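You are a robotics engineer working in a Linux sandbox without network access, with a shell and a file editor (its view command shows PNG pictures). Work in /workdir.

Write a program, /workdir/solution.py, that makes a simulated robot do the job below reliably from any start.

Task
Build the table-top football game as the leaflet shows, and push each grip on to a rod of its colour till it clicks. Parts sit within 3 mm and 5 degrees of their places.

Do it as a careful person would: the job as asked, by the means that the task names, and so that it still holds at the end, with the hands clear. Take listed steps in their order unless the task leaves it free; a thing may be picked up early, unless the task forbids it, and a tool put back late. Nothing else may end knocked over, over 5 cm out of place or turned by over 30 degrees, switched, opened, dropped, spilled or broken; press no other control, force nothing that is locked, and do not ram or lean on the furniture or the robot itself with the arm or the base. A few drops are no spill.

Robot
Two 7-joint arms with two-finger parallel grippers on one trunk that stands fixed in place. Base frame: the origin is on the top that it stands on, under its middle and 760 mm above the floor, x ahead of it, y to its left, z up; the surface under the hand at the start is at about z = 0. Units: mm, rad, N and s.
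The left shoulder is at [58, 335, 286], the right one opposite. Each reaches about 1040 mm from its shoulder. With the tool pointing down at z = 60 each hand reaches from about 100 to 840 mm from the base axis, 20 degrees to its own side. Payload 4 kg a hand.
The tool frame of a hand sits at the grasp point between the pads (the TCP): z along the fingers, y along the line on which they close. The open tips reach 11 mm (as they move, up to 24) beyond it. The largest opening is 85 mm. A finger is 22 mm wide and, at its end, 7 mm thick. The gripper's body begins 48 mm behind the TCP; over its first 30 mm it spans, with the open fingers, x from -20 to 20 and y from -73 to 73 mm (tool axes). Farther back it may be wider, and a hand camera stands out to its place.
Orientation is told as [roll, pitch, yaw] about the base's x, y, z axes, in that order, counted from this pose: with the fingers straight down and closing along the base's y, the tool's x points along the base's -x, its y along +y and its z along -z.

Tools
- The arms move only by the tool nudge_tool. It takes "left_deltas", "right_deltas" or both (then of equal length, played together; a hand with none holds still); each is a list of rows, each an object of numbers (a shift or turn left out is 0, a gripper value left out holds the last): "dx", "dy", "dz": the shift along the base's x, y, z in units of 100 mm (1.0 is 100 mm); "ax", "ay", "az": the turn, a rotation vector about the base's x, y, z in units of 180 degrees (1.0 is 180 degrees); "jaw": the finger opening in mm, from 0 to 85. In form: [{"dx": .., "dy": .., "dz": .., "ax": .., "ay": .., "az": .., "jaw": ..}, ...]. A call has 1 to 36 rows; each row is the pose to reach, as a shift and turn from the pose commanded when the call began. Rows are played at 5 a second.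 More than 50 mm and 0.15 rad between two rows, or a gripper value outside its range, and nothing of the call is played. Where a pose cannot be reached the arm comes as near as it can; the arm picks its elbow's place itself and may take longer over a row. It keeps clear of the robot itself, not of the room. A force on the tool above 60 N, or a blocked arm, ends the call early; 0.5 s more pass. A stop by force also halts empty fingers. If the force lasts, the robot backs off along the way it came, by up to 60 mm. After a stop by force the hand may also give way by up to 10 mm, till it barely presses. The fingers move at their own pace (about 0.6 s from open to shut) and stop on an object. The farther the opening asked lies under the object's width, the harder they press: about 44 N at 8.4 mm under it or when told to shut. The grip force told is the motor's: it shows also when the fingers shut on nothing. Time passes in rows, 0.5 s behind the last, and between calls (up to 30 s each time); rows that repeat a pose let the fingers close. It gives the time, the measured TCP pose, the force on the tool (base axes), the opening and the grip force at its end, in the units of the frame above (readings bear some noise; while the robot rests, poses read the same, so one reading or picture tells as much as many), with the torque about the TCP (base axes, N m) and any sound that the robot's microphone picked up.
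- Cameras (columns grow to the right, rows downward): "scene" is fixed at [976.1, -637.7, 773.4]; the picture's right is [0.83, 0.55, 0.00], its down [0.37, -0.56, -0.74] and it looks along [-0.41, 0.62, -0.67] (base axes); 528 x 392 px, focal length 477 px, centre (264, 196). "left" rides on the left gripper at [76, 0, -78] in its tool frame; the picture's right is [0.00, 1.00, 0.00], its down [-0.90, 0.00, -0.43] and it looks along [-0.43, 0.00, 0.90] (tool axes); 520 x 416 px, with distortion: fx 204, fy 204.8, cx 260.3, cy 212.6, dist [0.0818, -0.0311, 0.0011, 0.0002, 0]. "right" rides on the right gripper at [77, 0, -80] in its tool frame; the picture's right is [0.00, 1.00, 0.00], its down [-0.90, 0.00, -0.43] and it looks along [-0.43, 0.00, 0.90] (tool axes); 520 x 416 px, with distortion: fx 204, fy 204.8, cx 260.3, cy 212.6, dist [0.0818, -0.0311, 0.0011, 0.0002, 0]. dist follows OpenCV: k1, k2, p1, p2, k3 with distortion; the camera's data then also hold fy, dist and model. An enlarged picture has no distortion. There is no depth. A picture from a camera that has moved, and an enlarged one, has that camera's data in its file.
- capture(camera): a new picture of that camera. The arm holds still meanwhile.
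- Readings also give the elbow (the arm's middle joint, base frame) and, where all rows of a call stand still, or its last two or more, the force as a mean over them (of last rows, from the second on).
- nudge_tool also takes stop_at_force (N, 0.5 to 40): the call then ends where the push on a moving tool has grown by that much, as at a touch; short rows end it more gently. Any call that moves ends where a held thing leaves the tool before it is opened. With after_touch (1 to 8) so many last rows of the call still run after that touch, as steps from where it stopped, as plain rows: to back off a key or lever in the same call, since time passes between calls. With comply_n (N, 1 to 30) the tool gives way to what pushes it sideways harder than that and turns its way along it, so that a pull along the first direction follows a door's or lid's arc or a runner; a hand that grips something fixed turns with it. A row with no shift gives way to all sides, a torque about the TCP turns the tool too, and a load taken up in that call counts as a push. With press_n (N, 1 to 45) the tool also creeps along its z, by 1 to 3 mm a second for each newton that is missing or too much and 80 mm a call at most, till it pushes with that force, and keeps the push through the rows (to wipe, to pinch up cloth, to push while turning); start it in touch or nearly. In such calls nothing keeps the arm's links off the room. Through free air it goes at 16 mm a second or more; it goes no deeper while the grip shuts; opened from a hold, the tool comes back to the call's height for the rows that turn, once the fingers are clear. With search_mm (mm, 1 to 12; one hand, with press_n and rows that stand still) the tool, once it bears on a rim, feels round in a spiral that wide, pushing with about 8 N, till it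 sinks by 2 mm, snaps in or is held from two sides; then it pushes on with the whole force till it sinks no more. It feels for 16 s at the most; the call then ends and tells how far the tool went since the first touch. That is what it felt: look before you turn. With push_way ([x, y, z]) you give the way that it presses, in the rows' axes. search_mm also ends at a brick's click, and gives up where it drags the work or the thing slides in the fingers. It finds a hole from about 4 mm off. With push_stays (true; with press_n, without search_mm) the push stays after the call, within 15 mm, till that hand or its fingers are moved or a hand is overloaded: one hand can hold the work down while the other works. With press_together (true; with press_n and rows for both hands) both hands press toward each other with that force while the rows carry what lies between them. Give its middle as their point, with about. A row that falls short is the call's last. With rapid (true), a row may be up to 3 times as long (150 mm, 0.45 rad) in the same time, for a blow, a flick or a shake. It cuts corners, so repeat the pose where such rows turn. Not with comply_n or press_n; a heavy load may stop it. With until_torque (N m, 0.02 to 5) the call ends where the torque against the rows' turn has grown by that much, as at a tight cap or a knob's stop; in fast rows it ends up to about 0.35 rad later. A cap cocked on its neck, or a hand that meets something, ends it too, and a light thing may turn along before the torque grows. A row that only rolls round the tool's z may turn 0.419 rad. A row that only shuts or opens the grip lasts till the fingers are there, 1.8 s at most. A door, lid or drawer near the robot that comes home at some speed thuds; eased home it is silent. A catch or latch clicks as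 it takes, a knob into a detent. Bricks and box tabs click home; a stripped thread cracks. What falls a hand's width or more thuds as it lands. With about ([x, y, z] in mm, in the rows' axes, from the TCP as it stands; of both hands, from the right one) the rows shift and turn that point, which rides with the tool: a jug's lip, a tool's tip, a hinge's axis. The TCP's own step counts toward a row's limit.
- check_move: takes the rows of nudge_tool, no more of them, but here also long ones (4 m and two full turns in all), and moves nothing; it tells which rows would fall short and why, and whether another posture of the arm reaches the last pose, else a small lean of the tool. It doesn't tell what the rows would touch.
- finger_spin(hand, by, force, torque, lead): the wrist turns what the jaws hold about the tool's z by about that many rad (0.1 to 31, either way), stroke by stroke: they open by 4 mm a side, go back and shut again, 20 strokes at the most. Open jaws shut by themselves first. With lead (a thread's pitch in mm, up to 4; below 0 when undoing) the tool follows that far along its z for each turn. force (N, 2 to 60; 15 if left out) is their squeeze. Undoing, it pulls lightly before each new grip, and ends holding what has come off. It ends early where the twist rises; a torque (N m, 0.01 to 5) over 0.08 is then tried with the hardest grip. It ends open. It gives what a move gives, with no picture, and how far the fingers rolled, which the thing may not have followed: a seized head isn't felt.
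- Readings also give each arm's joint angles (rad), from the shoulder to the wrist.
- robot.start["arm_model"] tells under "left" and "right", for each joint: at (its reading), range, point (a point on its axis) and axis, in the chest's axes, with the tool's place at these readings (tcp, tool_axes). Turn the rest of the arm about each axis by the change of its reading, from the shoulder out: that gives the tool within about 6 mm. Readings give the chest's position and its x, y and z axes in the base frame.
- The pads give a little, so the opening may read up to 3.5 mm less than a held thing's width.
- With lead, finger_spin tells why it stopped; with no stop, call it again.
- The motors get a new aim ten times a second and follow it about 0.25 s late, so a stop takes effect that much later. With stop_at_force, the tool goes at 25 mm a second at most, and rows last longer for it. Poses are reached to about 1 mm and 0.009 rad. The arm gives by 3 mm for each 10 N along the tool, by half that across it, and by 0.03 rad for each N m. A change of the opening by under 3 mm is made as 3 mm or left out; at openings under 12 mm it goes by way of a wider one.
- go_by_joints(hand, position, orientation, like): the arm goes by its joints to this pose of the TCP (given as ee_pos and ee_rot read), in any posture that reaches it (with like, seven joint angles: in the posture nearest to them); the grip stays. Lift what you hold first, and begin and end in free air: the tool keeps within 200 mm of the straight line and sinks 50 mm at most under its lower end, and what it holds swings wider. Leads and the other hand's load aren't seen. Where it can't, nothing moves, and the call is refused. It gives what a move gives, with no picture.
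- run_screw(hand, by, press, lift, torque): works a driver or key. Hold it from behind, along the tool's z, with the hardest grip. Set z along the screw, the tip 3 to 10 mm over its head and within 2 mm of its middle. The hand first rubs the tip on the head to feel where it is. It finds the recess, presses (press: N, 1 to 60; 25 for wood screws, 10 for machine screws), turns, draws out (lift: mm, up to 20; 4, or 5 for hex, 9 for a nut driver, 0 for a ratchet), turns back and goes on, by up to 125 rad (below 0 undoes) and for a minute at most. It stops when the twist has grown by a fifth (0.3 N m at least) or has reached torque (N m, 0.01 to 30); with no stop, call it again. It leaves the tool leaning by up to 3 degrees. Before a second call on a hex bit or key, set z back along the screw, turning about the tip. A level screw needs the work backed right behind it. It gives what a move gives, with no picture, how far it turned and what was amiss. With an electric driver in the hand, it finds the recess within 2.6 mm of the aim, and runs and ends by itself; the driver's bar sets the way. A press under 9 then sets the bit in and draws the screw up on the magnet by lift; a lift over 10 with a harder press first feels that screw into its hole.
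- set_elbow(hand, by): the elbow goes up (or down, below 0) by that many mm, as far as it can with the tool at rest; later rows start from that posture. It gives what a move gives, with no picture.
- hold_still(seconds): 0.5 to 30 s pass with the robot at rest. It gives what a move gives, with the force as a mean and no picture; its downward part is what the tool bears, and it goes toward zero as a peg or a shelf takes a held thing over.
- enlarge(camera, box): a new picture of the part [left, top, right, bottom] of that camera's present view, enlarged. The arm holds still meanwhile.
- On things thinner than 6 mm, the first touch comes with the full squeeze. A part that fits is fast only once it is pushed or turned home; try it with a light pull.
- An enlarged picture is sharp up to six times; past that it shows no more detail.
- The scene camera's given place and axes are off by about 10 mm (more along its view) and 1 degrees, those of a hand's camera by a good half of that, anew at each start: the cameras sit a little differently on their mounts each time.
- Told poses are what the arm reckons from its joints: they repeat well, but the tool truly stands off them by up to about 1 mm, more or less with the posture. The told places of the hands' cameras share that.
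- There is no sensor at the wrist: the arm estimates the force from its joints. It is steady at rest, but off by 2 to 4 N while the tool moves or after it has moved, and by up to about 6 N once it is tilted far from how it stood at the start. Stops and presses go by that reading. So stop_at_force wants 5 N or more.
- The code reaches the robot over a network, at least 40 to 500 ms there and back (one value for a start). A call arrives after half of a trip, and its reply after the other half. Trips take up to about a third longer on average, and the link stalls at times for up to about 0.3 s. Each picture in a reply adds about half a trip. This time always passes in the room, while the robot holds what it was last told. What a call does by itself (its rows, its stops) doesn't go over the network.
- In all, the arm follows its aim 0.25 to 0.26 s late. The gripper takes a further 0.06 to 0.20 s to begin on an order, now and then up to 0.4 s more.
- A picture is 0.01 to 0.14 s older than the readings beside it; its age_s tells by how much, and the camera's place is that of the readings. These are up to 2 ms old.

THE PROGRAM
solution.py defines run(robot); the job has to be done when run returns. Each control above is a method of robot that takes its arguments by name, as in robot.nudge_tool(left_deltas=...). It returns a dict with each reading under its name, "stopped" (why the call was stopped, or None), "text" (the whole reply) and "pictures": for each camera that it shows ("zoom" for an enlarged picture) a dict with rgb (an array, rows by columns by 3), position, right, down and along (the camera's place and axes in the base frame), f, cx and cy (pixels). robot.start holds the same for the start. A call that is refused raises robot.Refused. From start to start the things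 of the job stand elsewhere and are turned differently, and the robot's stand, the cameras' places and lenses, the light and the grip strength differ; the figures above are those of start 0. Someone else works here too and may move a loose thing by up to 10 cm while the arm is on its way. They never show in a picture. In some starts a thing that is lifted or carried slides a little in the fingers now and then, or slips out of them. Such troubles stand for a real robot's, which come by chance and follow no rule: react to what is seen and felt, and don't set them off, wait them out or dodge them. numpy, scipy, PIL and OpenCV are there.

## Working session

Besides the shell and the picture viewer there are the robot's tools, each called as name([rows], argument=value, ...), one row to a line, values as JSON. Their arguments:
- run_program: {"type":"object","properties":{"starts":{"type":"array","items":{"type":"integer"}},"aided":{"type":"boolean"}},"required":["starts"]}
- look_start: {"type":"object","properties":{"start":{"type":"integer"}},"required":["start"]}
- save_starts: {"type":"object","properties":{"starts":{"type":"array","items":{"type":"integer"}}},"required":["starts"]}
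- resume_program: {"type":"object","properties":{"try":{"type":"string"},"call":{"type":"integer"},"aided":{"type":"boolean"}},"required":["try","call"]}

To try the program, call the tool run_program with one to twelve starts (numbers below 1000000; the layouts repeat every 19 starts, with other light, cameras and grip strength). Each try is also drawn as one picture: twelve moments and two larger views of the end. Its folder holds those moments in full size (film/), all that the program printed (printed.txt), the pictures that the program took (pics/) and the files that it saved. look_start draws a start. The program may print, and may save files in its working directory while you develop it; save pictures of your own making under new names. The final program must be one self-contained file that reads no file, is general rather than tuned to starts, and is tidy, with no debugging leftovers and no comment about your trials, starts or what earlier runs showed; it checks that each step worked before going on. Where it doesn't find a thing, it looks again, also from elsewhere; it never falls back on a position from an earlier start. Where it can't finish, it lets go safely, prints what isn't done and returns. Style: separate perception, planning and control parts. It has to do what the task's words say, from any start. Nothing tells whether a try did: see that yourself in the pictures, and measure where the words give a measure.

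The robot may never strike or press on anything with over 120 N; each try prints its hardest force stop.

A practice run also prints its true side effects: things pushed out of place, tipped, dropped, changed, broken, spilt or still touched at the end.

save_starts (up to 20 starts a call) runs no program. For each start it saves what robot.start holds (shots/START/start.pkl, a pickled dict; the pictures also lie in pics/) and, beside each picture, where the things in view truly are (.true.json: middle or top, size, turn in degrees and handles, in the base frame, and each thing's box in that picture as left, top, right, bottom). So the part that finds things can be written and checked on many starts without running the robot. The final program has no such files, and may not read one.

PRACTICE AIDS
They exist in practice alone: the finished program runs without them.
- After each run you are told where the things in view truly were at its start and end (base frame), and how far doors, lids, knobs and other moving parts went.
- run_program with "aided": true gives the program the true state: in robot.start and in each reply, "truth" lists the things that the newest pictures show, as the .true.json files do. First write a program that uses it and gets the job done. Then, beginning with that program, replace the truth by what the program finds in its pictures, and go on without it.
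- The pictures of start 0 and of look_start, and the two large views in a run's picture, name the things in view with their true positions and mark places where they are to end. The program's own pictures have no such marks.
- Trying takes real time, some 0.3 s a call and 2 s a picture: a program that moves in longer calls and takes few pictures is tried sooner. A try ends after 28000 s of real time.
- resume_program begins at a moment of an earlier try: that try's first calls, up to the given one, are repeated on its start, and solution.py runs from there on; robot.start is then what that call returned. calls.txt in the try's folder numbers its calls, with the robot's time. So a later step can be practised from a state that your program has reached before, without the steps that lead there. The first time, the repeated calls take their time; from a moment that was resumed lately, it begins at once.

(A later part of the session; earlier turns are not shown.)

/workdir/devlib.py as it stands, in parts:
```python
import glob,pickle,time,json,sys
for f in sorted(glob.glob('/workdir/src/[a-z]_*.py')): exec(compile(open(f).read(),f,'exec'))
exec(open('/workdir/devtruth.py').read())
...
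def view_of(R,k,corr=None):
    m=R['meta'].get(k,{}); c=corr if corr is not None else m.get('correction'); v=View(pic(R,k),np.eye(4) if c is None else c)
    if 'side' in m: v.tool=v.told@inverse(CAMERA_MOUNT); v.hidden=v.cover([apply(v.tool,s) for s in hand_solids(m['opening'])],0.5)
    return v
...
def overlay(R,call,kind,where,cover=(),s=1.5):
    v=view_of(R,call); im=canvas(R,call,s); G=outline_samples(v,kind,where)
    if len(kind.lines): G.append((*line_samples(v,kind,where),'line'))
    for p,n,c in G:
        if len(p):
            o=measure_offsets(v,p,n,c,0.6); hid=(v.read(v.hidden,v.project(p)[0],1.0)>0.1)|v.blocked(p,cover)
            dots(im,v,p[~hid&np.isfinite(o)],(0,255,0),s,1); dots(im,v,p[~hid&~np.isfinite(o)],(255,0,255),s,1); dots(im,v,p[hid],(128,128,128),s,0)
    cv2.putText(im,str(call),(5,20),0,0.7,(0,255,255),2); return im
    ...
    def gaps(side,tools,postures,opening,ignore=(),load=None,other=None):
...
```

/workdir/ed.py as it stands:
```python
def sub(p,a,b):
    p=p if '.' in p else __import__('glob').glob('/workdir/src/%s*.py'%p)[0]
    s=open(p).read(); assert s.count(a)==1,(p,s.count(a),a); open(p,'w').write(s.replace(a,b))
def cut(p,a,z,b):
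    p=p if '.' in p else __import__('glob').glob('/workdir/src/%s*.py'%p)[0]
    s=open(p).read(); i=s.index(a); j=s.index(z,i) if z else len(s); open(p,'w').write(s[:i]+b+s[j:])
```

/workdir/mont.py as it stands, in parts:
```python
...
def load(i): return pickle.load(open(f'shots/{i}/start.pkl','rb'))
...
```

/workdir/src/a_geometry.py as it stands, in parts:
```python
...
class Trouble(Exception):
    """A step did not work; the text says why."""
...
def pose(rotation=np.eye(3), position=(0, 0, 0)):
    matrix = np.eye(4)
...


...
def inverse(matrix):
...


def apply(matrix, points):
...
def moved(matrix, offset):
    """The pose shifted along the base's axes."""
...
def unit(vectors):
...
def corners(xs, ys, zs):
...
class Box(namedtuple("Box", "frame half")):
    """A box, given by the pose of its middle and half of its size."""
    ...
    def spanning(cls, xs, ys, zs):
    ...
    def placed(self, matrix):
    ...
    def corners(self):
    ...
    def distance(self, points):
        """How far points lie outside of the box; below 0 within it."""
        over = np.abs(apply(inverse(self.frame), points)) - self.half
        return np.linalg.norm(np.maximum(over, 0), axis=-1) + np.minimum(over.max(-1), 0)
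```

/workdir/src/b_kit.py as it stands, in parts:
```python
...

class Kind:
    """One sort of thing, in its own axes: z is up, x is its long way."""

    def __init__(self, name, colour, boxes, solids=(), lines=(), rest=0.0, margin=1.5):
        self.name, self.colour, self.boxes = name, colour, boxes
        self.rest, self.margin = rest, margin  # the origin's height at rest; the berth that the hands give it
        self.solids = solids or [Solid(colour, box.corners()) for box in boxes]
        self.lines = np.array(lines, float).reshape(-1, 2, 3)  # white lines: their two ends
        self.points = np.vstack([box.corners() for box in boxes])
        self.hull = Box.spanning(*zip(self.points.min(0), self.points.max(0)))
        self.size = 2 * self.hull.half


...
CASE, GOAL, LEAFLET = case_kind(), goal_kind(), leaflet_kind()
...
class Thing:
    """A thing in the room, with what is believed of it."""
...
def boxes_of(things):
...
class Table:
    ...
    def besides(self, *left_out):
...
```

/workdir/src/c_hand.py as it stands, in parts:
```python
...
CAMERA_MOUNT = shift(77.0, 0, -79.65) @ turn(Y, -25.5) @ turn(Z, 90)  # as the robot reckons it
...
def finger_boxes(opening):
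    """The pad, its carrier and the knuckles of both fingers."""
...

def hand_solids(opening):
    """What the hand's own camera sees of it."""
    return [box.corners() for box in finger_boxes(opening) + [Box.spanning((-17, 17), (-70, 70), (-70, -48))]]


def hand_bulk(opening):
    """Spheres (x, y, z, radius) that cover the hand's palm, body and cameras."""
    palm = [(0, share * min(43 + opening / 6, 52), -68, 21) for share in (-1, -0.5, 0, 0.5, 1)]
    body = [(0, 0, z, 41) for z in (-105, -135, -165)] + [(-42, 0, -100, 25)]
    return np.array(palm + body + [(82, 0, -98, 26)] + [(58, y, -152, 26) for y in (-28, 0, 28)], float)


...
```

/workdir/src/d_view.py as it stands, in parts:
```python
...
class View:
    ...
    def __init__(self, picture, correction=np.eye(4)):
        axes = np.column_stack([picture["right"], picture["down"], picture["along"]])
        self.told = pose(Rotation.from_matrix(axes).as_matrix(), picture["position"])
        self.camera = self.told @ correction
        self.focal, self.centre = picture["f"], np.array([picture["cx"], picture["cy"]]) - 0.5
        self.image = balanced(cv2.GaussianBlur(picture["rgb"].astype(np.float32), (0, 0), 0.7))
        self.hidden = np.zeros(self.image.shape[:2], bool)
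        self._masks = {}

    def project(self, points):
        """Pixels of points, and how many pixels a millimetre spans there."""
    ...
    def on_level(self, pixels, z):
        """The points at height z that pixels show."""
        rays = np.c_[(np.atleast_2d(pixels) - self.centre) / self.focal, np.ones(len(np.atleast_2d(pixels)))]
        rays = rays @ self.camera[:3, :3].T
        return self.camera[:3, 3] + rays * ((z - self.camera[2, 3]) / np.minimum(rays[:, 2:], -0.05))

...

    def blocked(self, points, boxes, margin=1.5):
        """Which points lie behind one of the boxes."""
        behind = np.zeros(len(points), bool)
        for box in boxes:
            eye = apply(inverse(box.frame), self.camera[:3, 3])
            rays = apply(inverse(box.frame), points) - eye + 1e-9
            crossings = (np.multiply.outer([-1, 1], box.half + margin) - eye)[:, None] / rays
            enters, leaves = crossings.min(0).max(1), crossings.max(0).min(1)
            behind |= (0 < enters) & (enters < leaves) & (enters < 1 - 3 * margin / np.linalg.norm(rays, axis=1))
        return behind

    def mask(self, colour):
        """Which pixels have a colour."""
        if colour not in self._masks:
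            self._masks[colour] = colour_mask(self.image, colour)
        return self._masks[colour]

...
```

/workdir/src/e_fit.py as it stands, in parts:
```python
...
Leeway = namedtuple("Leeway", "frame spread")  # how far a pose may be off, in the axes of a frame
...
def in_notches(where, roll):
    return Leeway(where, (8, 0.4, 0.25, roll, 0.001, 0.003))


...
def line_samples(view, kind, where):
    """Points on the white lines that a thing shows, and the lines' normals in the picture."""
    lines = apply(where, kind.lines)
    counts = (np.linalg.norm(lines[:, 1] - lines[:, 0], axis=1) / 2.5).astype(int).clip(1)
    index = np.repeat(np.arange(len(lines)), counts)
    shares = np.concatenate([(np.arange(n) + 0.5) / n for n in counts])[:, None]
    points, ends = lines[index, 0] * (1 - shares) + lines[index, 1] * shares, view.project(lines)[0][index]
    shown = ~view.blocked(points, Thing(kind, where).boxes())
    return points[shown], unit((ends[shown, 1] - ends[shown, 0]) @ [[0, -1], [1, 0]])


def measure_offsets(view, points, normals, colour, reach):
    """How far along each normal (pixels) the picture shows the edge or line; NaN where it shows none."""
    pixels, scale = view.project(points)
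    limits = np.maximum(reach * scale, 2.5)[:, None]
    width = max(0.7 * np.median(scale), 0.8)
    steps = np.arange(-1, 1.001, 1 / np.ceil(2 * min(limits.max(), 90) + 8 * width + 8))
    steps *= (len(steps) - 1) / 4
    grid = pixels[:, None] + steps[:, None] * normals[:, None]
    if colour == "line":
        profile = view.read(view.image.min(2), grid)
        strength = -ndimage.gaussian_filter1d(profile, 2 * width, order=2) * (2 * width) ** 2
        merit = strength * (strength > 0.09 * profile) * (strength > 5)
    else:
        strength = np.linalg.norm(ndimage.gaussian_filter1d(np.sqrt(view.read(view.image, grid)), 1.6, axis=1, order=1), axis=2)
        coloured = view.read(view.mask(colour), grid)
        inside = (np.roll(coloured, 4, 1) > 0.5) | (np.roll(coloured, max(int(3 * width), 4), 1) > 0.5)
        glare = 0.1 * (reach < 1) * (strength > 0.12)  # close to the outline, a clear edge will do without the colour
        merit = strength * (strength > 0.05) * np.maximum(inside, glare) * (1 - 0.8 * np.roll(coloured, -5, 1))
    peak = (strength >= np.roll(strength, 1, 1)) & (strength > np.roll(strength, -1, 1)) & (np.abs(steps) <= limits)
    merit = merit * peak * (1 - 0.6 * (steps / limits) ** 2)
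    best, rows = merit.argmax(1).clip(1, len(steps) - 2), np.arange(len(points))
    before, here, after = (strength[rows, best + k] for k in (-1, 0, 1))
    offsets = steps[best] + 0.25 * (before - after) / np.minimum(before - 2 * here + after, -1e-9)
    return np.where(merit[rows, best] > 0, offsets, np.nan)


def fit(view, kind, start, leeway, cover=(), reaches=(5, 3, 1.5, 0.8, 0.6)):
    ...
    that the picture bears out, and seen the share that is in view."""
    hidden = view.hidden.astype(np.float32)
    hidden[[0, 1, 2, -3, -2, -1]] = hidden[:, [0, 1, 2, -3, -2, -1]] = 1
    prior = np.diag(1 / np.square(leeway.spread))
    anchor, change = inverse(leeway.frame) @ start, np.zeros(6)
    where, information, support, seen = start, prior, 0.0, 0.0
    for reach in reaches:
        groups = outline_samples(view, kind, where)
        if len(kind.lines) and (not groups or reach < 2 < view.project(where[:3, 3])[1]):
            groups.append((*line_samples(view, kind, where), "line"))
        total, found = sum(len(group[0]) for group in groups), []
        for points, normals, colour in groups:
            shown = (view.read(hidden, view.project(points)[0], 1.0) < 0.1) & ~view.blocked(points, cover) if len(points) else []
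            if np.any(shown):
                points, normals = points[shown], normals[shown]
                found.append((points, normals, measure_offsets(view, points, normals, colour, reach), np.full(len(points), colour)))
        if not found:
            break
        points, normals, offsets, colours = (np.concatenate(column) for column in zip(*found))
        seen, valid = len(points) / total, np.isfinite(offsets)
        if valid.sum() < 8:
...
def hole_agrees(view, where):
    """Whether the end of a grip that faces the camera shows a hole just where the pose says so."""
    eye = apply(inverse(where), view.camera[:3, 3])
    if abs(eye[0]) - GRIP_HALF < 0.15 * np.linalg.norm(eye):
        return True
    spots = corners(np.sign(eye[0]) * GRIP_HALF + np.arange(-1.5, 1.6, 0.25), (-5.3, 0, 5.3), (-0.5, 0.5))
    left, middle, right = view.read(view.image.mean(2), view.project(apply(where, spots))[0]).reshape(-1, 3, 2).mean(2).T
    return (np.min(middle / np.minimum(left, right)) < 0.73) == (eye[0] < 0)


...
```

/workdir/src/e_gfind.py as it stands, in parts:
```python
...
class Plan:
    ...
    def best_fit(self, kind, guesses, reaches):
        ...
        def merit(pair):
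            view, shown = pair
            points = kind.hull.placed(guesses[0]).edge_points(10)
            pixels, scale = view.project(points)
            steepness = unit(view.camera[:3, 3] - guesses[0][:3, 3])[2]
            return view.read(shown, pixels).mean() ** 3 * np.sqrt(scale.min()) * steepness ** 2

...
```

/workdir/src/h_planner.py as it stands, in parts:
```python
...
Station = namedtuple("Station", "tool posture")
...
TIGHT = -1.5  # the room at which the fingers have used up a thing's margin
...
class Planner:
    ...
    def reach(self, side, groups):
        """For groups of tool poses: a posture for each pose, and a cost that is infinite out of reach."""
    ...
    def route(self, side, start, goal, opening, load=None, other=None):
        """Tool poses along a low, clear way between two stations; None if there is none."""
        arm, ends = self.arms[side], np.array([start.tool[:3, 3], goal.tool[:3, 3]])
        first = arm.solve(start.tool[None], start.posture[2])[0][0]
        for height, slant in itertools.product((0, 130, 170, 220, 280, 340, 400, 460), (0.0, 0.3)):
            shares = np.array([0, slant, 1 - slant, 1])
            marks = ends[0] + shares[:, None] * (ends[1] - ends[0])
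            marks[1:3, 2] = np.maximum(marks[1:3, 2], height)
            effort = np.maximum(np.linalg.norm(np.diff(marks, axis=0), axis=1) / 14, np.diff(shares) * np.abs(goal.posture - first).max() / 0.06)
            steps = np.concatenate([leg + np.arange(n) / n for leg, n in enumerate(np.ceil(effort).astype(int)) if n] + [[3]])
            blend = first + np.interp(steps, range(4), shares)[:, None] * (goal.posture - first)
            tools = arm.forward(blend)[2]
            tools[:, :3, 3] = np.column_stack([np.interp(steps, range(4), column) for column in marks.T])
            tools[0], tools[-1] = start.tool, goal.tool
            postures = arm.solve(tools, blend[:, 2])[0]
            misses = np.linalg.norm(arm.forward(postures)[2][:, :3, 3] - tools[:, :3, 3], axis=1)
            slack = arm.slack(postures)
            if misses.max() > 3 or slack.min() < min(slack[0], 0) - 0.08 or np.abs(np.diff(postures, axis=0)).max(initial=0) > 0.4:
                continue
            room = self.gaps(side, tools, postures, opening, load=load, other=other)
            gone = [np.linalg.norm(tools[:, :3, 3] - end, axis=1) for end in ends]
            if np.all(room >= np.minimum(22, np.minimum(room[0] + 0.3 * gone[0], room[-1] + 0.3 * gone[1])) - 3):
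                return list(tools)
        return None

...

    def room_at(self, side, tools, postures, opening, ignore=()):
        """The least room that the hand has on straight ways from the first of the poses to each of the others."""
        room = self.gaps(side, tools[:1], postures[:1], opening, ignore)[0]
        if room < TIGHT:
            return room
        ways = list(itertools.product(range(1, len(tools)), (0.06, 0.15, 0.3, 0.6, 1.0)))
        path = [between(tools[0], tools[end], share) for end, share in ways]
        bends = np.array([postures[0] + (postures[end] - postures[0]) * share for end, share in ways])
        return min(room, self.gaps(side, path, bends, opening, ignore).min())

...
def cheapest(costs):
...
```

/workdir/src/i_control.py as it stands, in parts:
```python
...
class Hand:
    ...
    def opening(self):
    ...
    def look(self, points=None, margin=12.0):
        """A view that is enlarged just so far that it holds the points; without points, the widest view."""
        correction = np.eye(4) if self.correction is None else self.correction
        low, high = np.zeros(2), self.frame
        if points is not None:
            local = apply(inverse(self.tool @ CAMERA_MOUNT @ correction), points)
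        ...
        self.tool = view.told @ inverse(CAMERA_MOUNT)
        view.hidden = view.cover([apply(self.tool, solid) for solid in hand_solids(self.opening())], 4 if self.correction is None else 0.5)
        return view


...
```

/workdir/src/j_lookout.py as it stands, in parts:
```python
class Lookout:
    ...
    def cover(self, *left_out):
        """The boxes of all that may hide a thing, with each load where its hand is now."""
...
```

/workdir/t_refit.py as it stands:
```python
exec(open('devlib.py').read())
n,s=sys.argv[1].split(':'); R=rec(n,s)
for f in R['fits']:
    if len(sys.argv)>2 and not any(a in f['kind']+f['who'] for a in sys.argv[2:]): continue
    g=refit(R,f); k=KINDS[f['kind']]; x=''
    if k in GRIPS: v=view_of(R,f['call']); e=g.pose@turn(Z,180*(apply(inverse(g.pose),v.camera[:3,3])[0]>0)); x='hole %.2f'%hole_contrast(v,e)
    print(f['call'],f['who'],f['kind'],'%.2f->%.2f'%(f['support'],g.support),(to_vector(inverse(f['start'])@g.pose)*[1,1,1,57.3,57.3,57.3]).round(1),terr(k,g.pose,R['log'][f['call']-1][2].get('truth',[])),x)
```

```bash
cd /workdir && cp -r src bak/src_b && cat > /tmp/e1.py <<'EOF'
import sys; sys.path.insert(0,'/workdir')
from ed import *
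# geometry: free function blocked
sub('a_', '''        return np.linalg.norm(np.maximum(over, 0), axis=-1) + np.minimum(over.max(-1), 0)
''', '''        return np.linalg.norm(np.maximum(over, 0), axis=-1) + np.minimum(over.max(-1), 0)


def blocked(eye, points, boxes, margin=1.5):
    """Which points lie behind one of the boxes, as seen from the eye."""
    behind = np.zeros(len(points), bool)
    for box in boxes:
        origin = apply(inverse(box.frame), eye)
        rays = apply(inverse(box.frame), points) - origin + 1e-9
        crossings = (np.multiply.outer([-1, 1], box.half + margin) - origin)[:, None] / rays
        enters, leaves = crossings.min(0).max(1), crossings.max(0).min(1)
        behind |= (0 < enters) & (enters < leaves) & (enters < 1 - 3 * margin / np.linalg.norm(rays, axis=1))
    return behind
''')
cut('d_', '    def blocked(self', '    def mask(self', '')
sub('d_', '''        self.camera = self.told @ correction
''', '''        self.camera = self.told @ correction
        self.eye = self.camera[:3, 3]
''')
sub('d_', "return self.camera[:3, 3] + rays * ((z - self.camera[2, 3]) /", "return self.eye + rays * ((z - self.eye[2]) /")
sub('b_', '''        self.lines = np.array(lines, float).reshape(-1, 2, 3)  # white lines: their two ends
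''', '''        self.marks, self.ways = points_on(lines)  # points on its white lines, and the lines' directions there
''')
sub('b_', '''class Kind:
''', '''def points_on(lines):
    """Evenly spaced points on lines that are given by their ends, and the direction at each."""
    starts, ends = np.array(lines, float).reshape(-1, 2, 3).transpose(1, 0, 2)
    counts = (np.linalg.norm(ends - starts, axis=1) / 2.5).astype(int).clip(1)
    index = np.repeat(np.arange(len(counts)), counts)
    shares = np.array([(step + 0.5) / count for count in counts for step in range(count)])
    return starts[index] + (ends - starts)[index] * shares[:, None], unit(ends - starts)[index]


class Kind:
''')
cut('e_fit', '    lines = apply(where, kind.lines)', '\n\ndef measure_offsets', '''    shown = ~blocked(apply(inverse(where), view.eye), kind.marks, kind.boxes)
    points, ahead = apply(where, kind.marks[shown]), apply(where, (kind.marks + kind.ways)[shown])
    return points, unit((view.project(ahead)[0] - view.project(points)[0]) @ [[0, -1], [1, 0]])
''')
sub('e_fit', 'if len(kind.lines) and', 'if len(kind.marks) and')
sub('e_fit', '~view.blocked(points, cover)', '~blocked(view.eye, points, cover)')
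sub('e_fit', 'eye = apply(inverse(where), view.camera[:3, 3])', 'eye = apply(inverse(where), view.eye)')
sub('e_fit', 'return Leeway(where, (8, 0.4, 0.25, roll, 0.001, 0.003))', 'return Leeway(where, (8, 1.5, 0.4, roll, 0.002, 0.008))')
sub('e_gfind', 'unit(view.camera[:3, 3] - guesses', 'unit(view.eye - guesses')
cut('c_', 'def hand_solids', '\n\ndef hand_bulk', '''def hand_boxes(tool, opening):
    """What the hand's own camera sees of it."""
    return [box.placed(tool) for box in finger_boxes(opening) + [Box.spanning((-17, 17), (-70, 70), (-70, -48))]]
''')
sub('i_', "view.cover([apply(self.tool, solid) for solid in hand_solids(self.opening())], 4", "view.cover([box.corners() for box in hand_boxes(self.tool, self.opening())], 4")
sub('h_planner', '''            gone = [np.linalg.norm(tools[:, :3, 3] - end, axis=1) for end in ends]
            if np.all(room >= np.minimum(22, np.minimum(room[0] + 0.3 * gone[0], room[-1] + 0.3 * gone[1])) - 3):
''', '''            gone = np.linalg.norm(tools[:, None, :3, 3] - ends, axis=2)
            needed = np.minimum(room[[0, -1]], 10) + 0.3 * np.maximum(gone - 15, 0)
            if np.all(room >= np.minimum(needed.min(1), 22) - 3):
''')
sub('h_planner', '''    def room_at(self''', '''    def sight_of_pitch(self, tool, opening, load):
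        """How firmly the lines that a hand's camera would see from a pose fix the pose of the case."""
        camera, points = tool @ CAMERA_MOUNT, apply(self.table.case.pose, CASE.marks)
        boxes = hand_boxes(tool, opening) + boxes_of(self.table.besides(load and load.thing))
        boxes += Thing(load.thing.kind, tool @ load.held).boxes() if load else []
        local, normals = apply(inverse(camera), points), np.cross(Z, CASE.ways)
        shown = (np.abs(local[:, :2]) < local[:, 2:] * (1.1, 0.88)).all(1) & ~blocked(camera[:3, 3], points, boxes, 4)
        slopes = np.c_[normals[:, :2], np.cross(CASE.marks, normals)[:, 2] / 100] * unit(camera[:3, 3] - points)[:, 2:]
        return np.linalg.eigvalsh(slopes[shown].T @ slopes[shown])[0]

    def peek(self, side, tool, opening, load):
        """A station at or near a pose, turned like it, from which the camera sees the pitch well."""
        steps = (0, -40, 40, -80, 80, -130, 130)
        offsets = corners(steps, steps, (0, 45, 90)) @ self.table.case.pose[:3, :3].T
        tools = np.array([moved(tool, offset) for offset in offsets])
        postures, costs = self.reach(side, np.stack([tools, np.broadcast_to(tool, tools.shape)], 1))
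        for index in np.flatnonzero(np.isfinite(costs)):
            sight = self.sight_of_pitch(tools[index], opening, load)
            costs[index] += np.linalg.norm(offsets[index]) / 100 + 20 / (sight + 0.5)
        for index in cheapest(costs):
            if self.gaps(side, tools[index][None], postures[index, :1], opening, load=load)[0] > (15 if index else TIGHT):
                return Station(tools[index], postures[index, 0])
        raise Trouble(f"the {side} hand has no view of the pitch")

    def room_at(self''')
sub('/workdir/devlib.py', "v.cover([apply(v.tool,s) for s in hand_solids(m['opening'])],0.5)", "v.cover([b.corners() for b in hand_boxes(v.tool,m['opening'])],0.5)")
sub('/workdir/devlib.py', "if len(kind.lines): G", "if len(kind.marks): G")
sub('/workdir/devlib.py', "v.blocked(p,cover)", "blocked(v.eye,p,cover)")
EOF
python3 /tmp/e1.py && grep -n "\.lines\|hand_solids\|\.blocked" src/*.py t_ov.py t_refit.py; cat replay.py t_plan.py t_ov.py; ls runs | tail -8
```

```text
src/j_lookout.py:103:        view = hand.look(apply(case.pose, CASE.lines.reshape(-1, 3)))
"""replay(run, start, until) -> namespace with the Builder stopped before call until+1 (code of that run)"""
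import glob,pickle,cv2,numpy as np,io,contextlib,sys
class Stop(BaseException): pass
class Fake:
    replaying=True
    class Refused(Exception): pass
    def __init__(s,R,until): s.R=R; s.start=R['start']; s.k=0; s.until=until
    def __getattr__(s,name):
        def call(**kw):
            if s.k>=min(s.until,len(s.R['log'])): raise Stop
            n,k0,r=s.R['log'][s.k]; s.k+=1
            if n!=name: print('DIVERGED at',s.k,n,name,file=sys.stderr); raise Stop
            if isinstance(r,str): raise s.Refused(r)
            r=dict(r)
            if 'pictures' in r: r['pictures']={k:{**p,'rgb':cv2.imdecode(np.frombuffer(p['rgb'],np.uint8),1)} for k,p in r['pictures'].items()}
            return r
        return call
def plain(B,N):
    """state in a form that can be loaded under other code"""
    T=B.table; ix={id(t):i for i,t in enumerate(T.things)}
    return dict(things=[(t.kind.name,t.pose,ix.get(id(t.base))) for t in T.things],outline=T.outline,start=B.crew.link.robot.start,readings={k:v for k,v in B.crew.link.readings.items() if k!='pictures'},
      hands={s:dict(tool=h.tool,correction=h.correction,load=h.load and (ix.get(id(h.load.thing)),)+tuple(h.load[1:])) for s,h in B.crew.hands.items()})
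if __name__=='__main__':
    n,s,until=map(int,sys.argv[1].split(':')); d=glob.glob(f'runs/{n:03d}_start{s}')[0]; R=pickle.load(open(d+'/rec.pkl','rb'))
    N={'__name__':'sol'}; exec(compile(open(d+'/solution.py').read(),'sol','exec'),N); F=Fake(R,until); N['REC']=N['Recorder'](F); B=N['Builder'](N['REC'])
    try:
        with contextlib.redirect_stdout(io.StringIO()): B.build()
    except Stop: pass
    pickle.dump(plain(B,N),open(f'v/state_{n}_{s}_{until}.pkl','wb')); print('saved at',F.k)
exec(open('devlib.py').read())
def layout(i):
    T={}
    for f in glob.glob(f'shots/{i}/pics/*.true.json'):
        for t in json.load(open(f))['things']: T[(t['name'],tuple(t['centre']))]=t
    L=[Thing(*truth_pose(t)) for t in T.values() if truth_pose(t)[0]]
    rods=[t for t in L if t.kind in RODS]; C=[t for t in L if t.kind is CASE][0]
    if not any(t.kind is HOLDER for t in L): L.append(Thing(HOLDER,shift(*np.mean([r.pose[:2,3] for r in rods],0))@turn(Z,heading(rods[0].pose[:3,0]))))
    if not any(t.kind is LEAFLET for t in L):
        a=-45 if i in(12,13) else 0; L.append(Thing(LEAFLET,shift(*C.pose[:2,3])@turn(Z,a)@shift(-195 if i not in(5,13) else -225)))
    tb=Table(); tb.things=L; tb.case=C; tb.outline=cv2.convexHull(np.vstack([t.points()[:,:2] for t in L]+[[(0,-335),(0,335)]]).astype(np.float32)); return tb
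def lean(T): return int(round(np.degrees(np.arccos(np.clip(-T[2,2],-1,1)))))
def setup(i):
    S=pickle.load(open(f'shots/{i}/start.pkl','rb')); T=layout(i); return Planner(S,T),T
if __name__=='__main__':
  for i in map(int,sys.argv[1:]):
    P,T=setup(i); Ch=Chooser(P); case=T.case; out=[]; t0=time.time()
    def do(c,base,tag=''):
        out.append(tag+f'{c.side[0]}{lean(c.thing.pose@c.grasp.tool)}'+(f'/{lean(c.goal@c.grasp.tool)}b{lean(base.pose@c.brace.tool)}' if c.brace else '')+(f'+{c.grasp.opening-c.grasp.width:.0f}' if c.grasp.opening-c.grasp.width<13 else '')+(f'!{c.cost:.1f}' if c.cost>2.5 else '')+(f'->{c.goal[:2,3].round()}' if tag else '')); c.thing.pose=c.goal; c.thing.base=base
    for t in [t for k in STRIPS+GRIPS for t in T.loose(k)]:
        if not Ch.stays_in_reach(t):
            c=Ch.relay([t],Ch.stays_in_reach)
            if c: do(c,None,'EARLY '+t.kind.name+' ')
            else: out.append('[early %s]'%t.kind.name)
    def step(kind,goal,base,rod=None):
        c=Ch.fitting(T.loose(kind),goal,rod)
        if c is None:
            r=Ch.relay(T.loose(kind),lambda t:Ch.fitting([t],goal,rod))
            if r is None: out.append(f'[{kind.name}]'); t=T.loose(kind)[0]; t.pose=goal; t.base=base; return
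            do(r,None,'RELAY '); c=Ch.fitting(T.loose(kind),goal,rod)
        do(c,base)
    for seat in SEATS: step(seat.kind,case.pose@seat.pose,case)
    for k in RODS:
        rod=T.fitted(k)[0]; step(RED_GRIP if k.colour=='red' else BLUE_GRIP,rod.pose@GRIP_ON_ROD,rod,rod)
    print(i,' '.join(out),'%.0fs'%(time.time()-t0),flush=True)
exec(open('devlib.py').read())
# t_ov.py RUN:START:call,call ...  (best stored fit of each call)
ims=[]
for a in sys.argv[1:]:
  n,s,cs=a.split(':'); R=rec(n,s)
  for c in map(int,cs.split(',')):
    F=[f for f in R['fits'] if f['call']==c]
    if not F: ims.append(canvas(R,c)); continue
    f=max(F,key=lambda f:f['support']); ims.append(overlay(R,c,KINDS[f['kind']],f['pose'],[Box(*b) for b in f['cover']],1))
sheet(ims,3)
015_start0
016_start0
017_start0
018_start0
019_start1
019_start2
019_start3
019_start5
```

```bash
cd /workdir && grep -v "^  stock" runs/019_start1/printed.txt | cut -c1-170 | head -40; echo; grep -n "151 " runs/019_start3/printed.txt | cut -c1-250; grep -B8 -A8 "\[151 " runs/019_start3/printed.txt | cut -c1-170; grep -A22 "pushing a grip" runs/018_start0/printed.txt | cut -c1-170 | head -40
```

```text
== making room round the case call 2 t 2
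  mount [-3.32 -6.87 -0.04  3.22 -8.72 -4.42] miss 1.0 (1.6 -0.7 0.1|-0.0)
  mount [-0.96  2.92 -7.77 -7.03 -4.01 -4.16] miss 1.0 (1.7 0.8 -0.0|0.1)
   24 refind_case  case             s1.00 v1.00 d[ 0.6 -0.8  0.   0.   0.1  0.1] err(1.6 0.2 0.0|0.1)
== fitting the goal call 39 t 95
   41 check_loose  goal             s0.92 v1.00 d[ 0.2  0.7 -0.  -0.  -0.3 -0.4] err(1.9 0.3 -0.3|-0.4)
   41 check_loose  goal             s0.67 v1.00 d[ 0.  -0.7 -0.5  0.   0.2 -0.4] err(1.7 0.3 -0.7|179.6)
  took left cost 0.7 lean 0 open +14 width 54.7 to [ 475. -126.   33.]
   48 check_load   goal             s0.81 v0.73 d[ 0.   0.4  0.3  0.2 -0.2 -0.1] err(-1.2 0.6 0.8|0.3)
   48 check_load   goal             s0.81 v0.73 d[ 0.   0.4  0.3  0.2 -0.2 -0.1] err(-1.2 0.6 0.8|0.3)
   49 check_case   case             s1.00 v0.28 d[-0.5 -0.8  0.5 -0.  -0.  -0.1] err(1.1 -0.6 0.5|0.1)
  lower True [ 0.09 -0.71 -0.88] [-0.9 -1.2  2.7]
   55 check_fitted goal             s0.76 v0.95 d[-0.5  0.4 -0.6  0.  -0.2 -0. ] err(-1.7 0.2 -0.3|0.0)
== fitting the goal call 55 t 147
   58 check_loose  goal             s0.98 v1.00 d[-1.   1.8 -0.4 -0.  -0.3  0.1] err(0.6 2.5 -0.6|0.3)
   58 check_loose  goal             s0.68 v1.00 d[ 0.9 -1.8 -0.4  0.   0.1  0.1] err(0.7 2.6 -0.6|-179.7)
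  took right cost 0.6 lean 12 open +14 width 55.3 to [475. 179.  33.]
   63 check_load   goal             s0.73 v0.74 d[ 0.3  0.5  0.1 -0.2 -0.3 -0.4] err(1.7 1.4 0.2|0.6 tilt 1)
   63 check_load   goal             s0.46 v0.67 d[ 0.6  0.5  0.5 -0.1 11.1 -0.5] err(2.0 1.4 0.6|0.5 tilt 1)
   64 check_case   case             s0.00 v0.00 d[0. 0. 0. 0. 0. 0.] err(1.1 -0.6 0.5|0.1)
While fitting the goal: the case is not where it was.
   66 check_load   goal             s0.74 v0.75 d[-0.  0. -0. -0. -0.  0.] err(0.7 2.4 0.8|0.5)
   66 check_load   goal             s0.74 v0.75 d[-0.  0. -0. -0. -0.  0.] err(0.7 2.4 0.8|0.5)
  lower True [ 1.72 -0.35  0.64] [0.  0.2 2.5]
   75 refind_case  case             s1.00 v1.00 d[ 0.7 -0.2 -0.2 -0.   0.2  0.1] err(1.7 0.8 -0.2|0.1)
   93 check_loose  goal             s0.98 v1.00 d[-1.   2.  -0.4 -0.1 -0.3 -0.2] err(1.2 2.3 -0.6|0.5)
   93 check_loose  goal             s0.69 v1.00 d[ 0.9 -2.  -0.4  0.   0.1 -0.2] err(1.3 2.3 -0.6|-179.6)
  took right cost 0.6 lean 12 open +14 width 54.7 to [474. 180.  32.]
   98 check_load   goal             s0.72 v0.75 d[ 0.5  0.4  0.5  0.3 -0.3  0.3] err(2.0 1.3 0.4|0.2 tilt 1)
   98 check_load   goal             s0.50 v0.65 d[ 1.   0.1  1.1 -0.6 11.6  0.3] err(2.4 1.1 1.0|0.2 tilt 1)
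   99 check_case   case             s0.00 v0.00 d[0. 0. 0. 0. 0. 0.] err(1.7 0.8 -0.2|0.1)
While fitting the goal: the case is not where it was.
  101 check_load   goal             s0.73 v0.74 d[ 0.  0.  0. -0.  0. -0.] err(0.6 2.6 -0.0|0.2)
  101 check_load   goal             s0.73 v0.74 d[ 0.  0.  0. -0.  0. -0.] err(0.6 2.6 -0.0|0.2)
  lower True [ 1.33 -0.31  0.58] [0.3 0.4 3. ]
  110 refind_case  case             s1.00 v1.00 d[ 0.7 -0.1 -0.3 -0.   0.1  0.1] err(1.7 0.9 -0.3|0.1)
  128 check_loose  goal             s0.99 v1.00 d[-0.3  2.2 -0.8 -0.1 -0.3 -0.5] err(0.8 2.0 -1.0|-0.3)
  128 check_loose  goal             s0.70 v1.00 d[ 0.2 -2.2 -0.8  0.   0.1 -0.5] err(0.8 2.0 -1.0|179.7)
  took right cost 0.6 lean 12 open +14 width 55.3 to [474. 180.  32.]
  133 check_load   goal             s0.73 v0.74 d[ 0.1  0.5  0.8  0.1 -0.2 -0.5] err(2.1 2.1 0.1|-0.4 tilt 1)

57:   [151 nudge_tool] stopped in row 5 (left hand): the force on the tool changed by as much as was asked; the commanded pose now lies on the row's line, as far along as the tool got | stopped in row 5 (left hand): the force on the tool changed by a
  141 check_loose  goal             s0.67 v1.00 d[ 0.6  0.  -0.1 -0.   0.1 -0.2] err(-1.5 -0.7 -0.2|179.5)
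  took left cost 0.4 lean 0 open +14 width 54.9 to [476. 128.  32.]
  146 check_load   goal             s0.82 v0.77 d[ 0.8 -0.2  0.5 -0.1  0.1 -0.2] err(-0.7 -0.3 0.1|-0.0 tilt 1)
  146 check_load   goal             s0.82 v0.77 d[ 0.8 -0.2  0.5 -0.1  0.1 -0.2] err(-0.7 -0.3 0.1|-0.0 tilt 1)
  147 check_case   case             s0.00 v0.04 d[0. 0. 0. 0. 0. 0.] err(-0.3 -1.3 -0.1|0.0)
While fitting the goal: the case is not where it was.
  149 check_load   goal             s0.81 v0.77 d[-0. -0.  0. -0.  0. -0.] err(-0.9 -0.7 0.5|-0.3)
  149 check_load   goal             s0.29 v0.72 d[ -0.7  -0.5   3.5   0.7 -16.    1.5] err(-1.6 -1.1 4.0|1.1)
   [151 nudge_tool] stopped in row 5 (left hand): the force on the tool changed by as much as was asked; the commanded pose now lies on the row's line, as far along as th
  lower True [-0.75  0.87 -0.2 ] [2.5 0.9 1.3]
  158 refind_case  case             s1.00 v1.00 d[ 0.9 -0.4 -0.1  0.   0.2  0. ] err(-0.1 -1.4 -0.1|0.0)
  stock leaflet(1.9 -2.4 -1.1|0.0) reddefe(1.4 -1.7 0.0|-0.2) redatta(1.0 -1.4 -0.0|-0.2) bluedef(-1.9 1.8 0.0|-0.2) blueatt(-0.8 0.4 -0.1|-0.3) rodhold(1.1 -0.4 -0.0|-0.
  175 check_loose  goal             s0.89 v1.00 d[ 0.1 -0.1  0.2  0.  -0.3 -0.1] err(-1.3 -0.2 0.2|0.1)
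  175 check_loose  goal             s0.67 v1.00 d[ 0.   0.1 -0.1 -0.   0.1 -0.1] err(-1.5 -0.2 -0.2|-179.9)
  took left cost 0.5 lean 0 open +14 width 54.9 to [476. 128.  32.]
  180 check_load   goal             s0.82 v0.78 d[ 0.1 -0.2 -0.3 -0.1 -0.2  0.1] err(-1.4 -0.2 0.5|-0.0)
  180 check_load   goal             s0.82 v0.78 d[ 0.1 -0.2 -0.3 -0.1 -0.2  0.1] err(-1.4 -0.2 0.5|-0.0)
== pushing a grip on to the red defence rod call 229 t 562
  232 check_loose  red grip         s0.71 v1.00 d[-0.9 -0.2  0.7  0.   0.   0.1] err(-0.1 1.0 0.7|-0.7)
  232 check_loose  red grip         s0.65 v1.00 d[ 2.   0.2  0.7 -0.  -0.   0.1] err(-1.1 1.0 0.7|179.3)
  took right cost 0.5 lean 0 open +14 width 15.6 to [653. -64.  49.]
  239 check_case   case             s1.00 v0.58 d[-0.   0.4 -0.  -0.2  0.2 -0.1] err(0.5 -1.1 0.1|0.2)
  240 check_rod    red defence rod  s0.57 v0.67 d[-0.4 -0.8 -0.   0.2  0.   0. ] err(0.9 -0.1 0.4|0.2)
  243 check_case   case             s1.00 v0.06 d[-0.   1.4  0.  -0.  -0.   0.1] err(0.5 0.3 0.1|0.3)
  244 check_rod    red defence rod  s0.80 v0.12 d[ 0.3 -0.3 -0.1 15.   0.  -0.1] err(-0.0 0.3 0.4|0.2)
  245 check_load   red grip         s0.90 v0.50 d[-0.6  0.  -0.2  0.   0.7  0.1] err(-1.0 1.2 0.7|0.6)
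  245 check_load   red grip         s0.91 v0.49 d[-1.7 -0.   1.5 -0.   3.7  0.2] err(-2.1 1.1 2.4|0.7)
   [256 nudge_tool] None | heard: snap
  press True 2 3 2 2 2 2 2 3 8 10 2
  261 check_case   case             s1.00 v0.21 d[ 0.7 -0.  -0.   0.1 -0.2 -0.1] err(1.2 0.2 0.1|0.2)
  262 check_rod    red defence rod  s0.66 v0.24 d[-3.6 -0.3  0.2 -0.  -0.  -0.1] err(0.2 0.9 -0.7|0.1 tilt 89)
  267 check_case   case             s1.00 v0.66 d[-0.2 -0.1  0.  -0.   0.1  0.1] err(1.0 0.1 0.1|0.2)
  268 check_rod    red defence rod  s0.76 v0.41 d[-0.2 -0.1  0.   1.5  0.  -0.2] err(-0.1 1.0 0.3|0.0)
== pushing a grip on to the red attack rod call 268 t 633
  274 check_loose  red grip         s0.66 v1.00 d[ 0.2  0.2  0.1  0.  -0.   1.4] err(-0.2 1.2 0.0|-178.4)
  274 check_loose  red grip         s0.67 v1.00 d[ 1.3 -0.2  0.4 -0.   0.   1.2] err(1.4 1.2 0.4|1.4)
  276 check_loose  red grip         s0.63 v1.00 d[-1.2 -0.2  0.3  0.   0.  -1.6] err(0.1 1.0 0.6|-0.2)
  276 check_loose  red grip         s0.58 v1.00 d[ 2.4  0.2  0.3 -0.  -0.  -1.5] err(-1.0 1.0 0.7|179.9)
  took right cost 0.4 lean 0 open +14 width 15.6 to [651.  57.  49.]
  283 check_case   case             s1.00 v0.52 d[-0.6 -0.6  0.6  0.1 -0.   0. ] err(0.4 -0.5 0.7|0.2)
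  284 check_rod    red attack rod   s0.57 v0.69 d[-0.6 -0.4 -0.   0.1  0.  -0.2] err(-0.2 0.1 0.6|0.1)
  287 check_case   case             s1.00 v0.08 d[ 0.8  0.6  0.  -0.  -0.  -0.1] err(1.2 0.1 0.7|0.1)
  288 check_rod    red attack rod   s0.68 v0.15 d[ 0.5 -0.  -0.1  8.6  0.   0.1] err(-0.3 1.2 0.6|0.2)
  289 check_load   red grip         s0.74 v0.50 d[-0.9 -0.1 -0.6 -0.   0.4  0.6] err(-0.7 0.3 0.8|0.8)
  289 check_load   red grip         s0.81 v0.50 d[-2.8  0.   2.3  0.   5.2  0.2] err(-2.7 -0.2 3.7|1.3)
   [300 nudge_tool] None | heard: snap
  press True 2 3 1 1 2 2 2 3 5 9 -1
  305 check_case   case             s1.00 v0.30 d[-0.4  0.2 -0.2 -0.   0.1  0.1] err(0.8 0.3 0.4|0.2)
  306 check_rod    red attack rod   s0.58 v0.23 d[-2.8 -0.2 -0.   1.6  0.  -0. ] err(-0.3 0.8 0.3|0.2)
  311 check_case   case             s1.00 v0.51 d[-0.1 -0.2  0.1 -0.   0.1 -0. ] err(0.7 0.1 0.5|0.2)
  312 check_rod    red attack rod   s0.59 v0.44 d[-0.5 -0.3 -0.   2.1  0.  -0.1] err(0.2 0.7 0.3|0.1)
== pushing a grip on to the blue defence rod call 312 t 725
  315 check_loose  blue grip        s0.35 v1.00 d[ 0.8  0.4 -0.5 -0.   0.  -2. ] err(-1.9 -0.7 -0.4|178.8)
  315 check_loose  blue grip        s0.30 v1.00 d[ 0.9  0.1 -0.1  0.   0.   0.2] err(-0.3 -0.2 -0.0|1.0)
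While pushing a grip on to the blue defence rod: the blue grip is not where it was.
  321 refind_case  case             s1.00 v0.86 d[-0.1  0.8 -0.3 -0.   0.1 -0.8] err(0.9 -0.2 -0.3|0.2)
  stock leaflet(-0.4 -3.3 0.0|1.0) rodhold(10.5 1.4 -0.8|-0.3) bluegri(-1.3 -0.4 0.0|-179.3) bluegri(-1.5 0.1 -0.0|-179.6)
```

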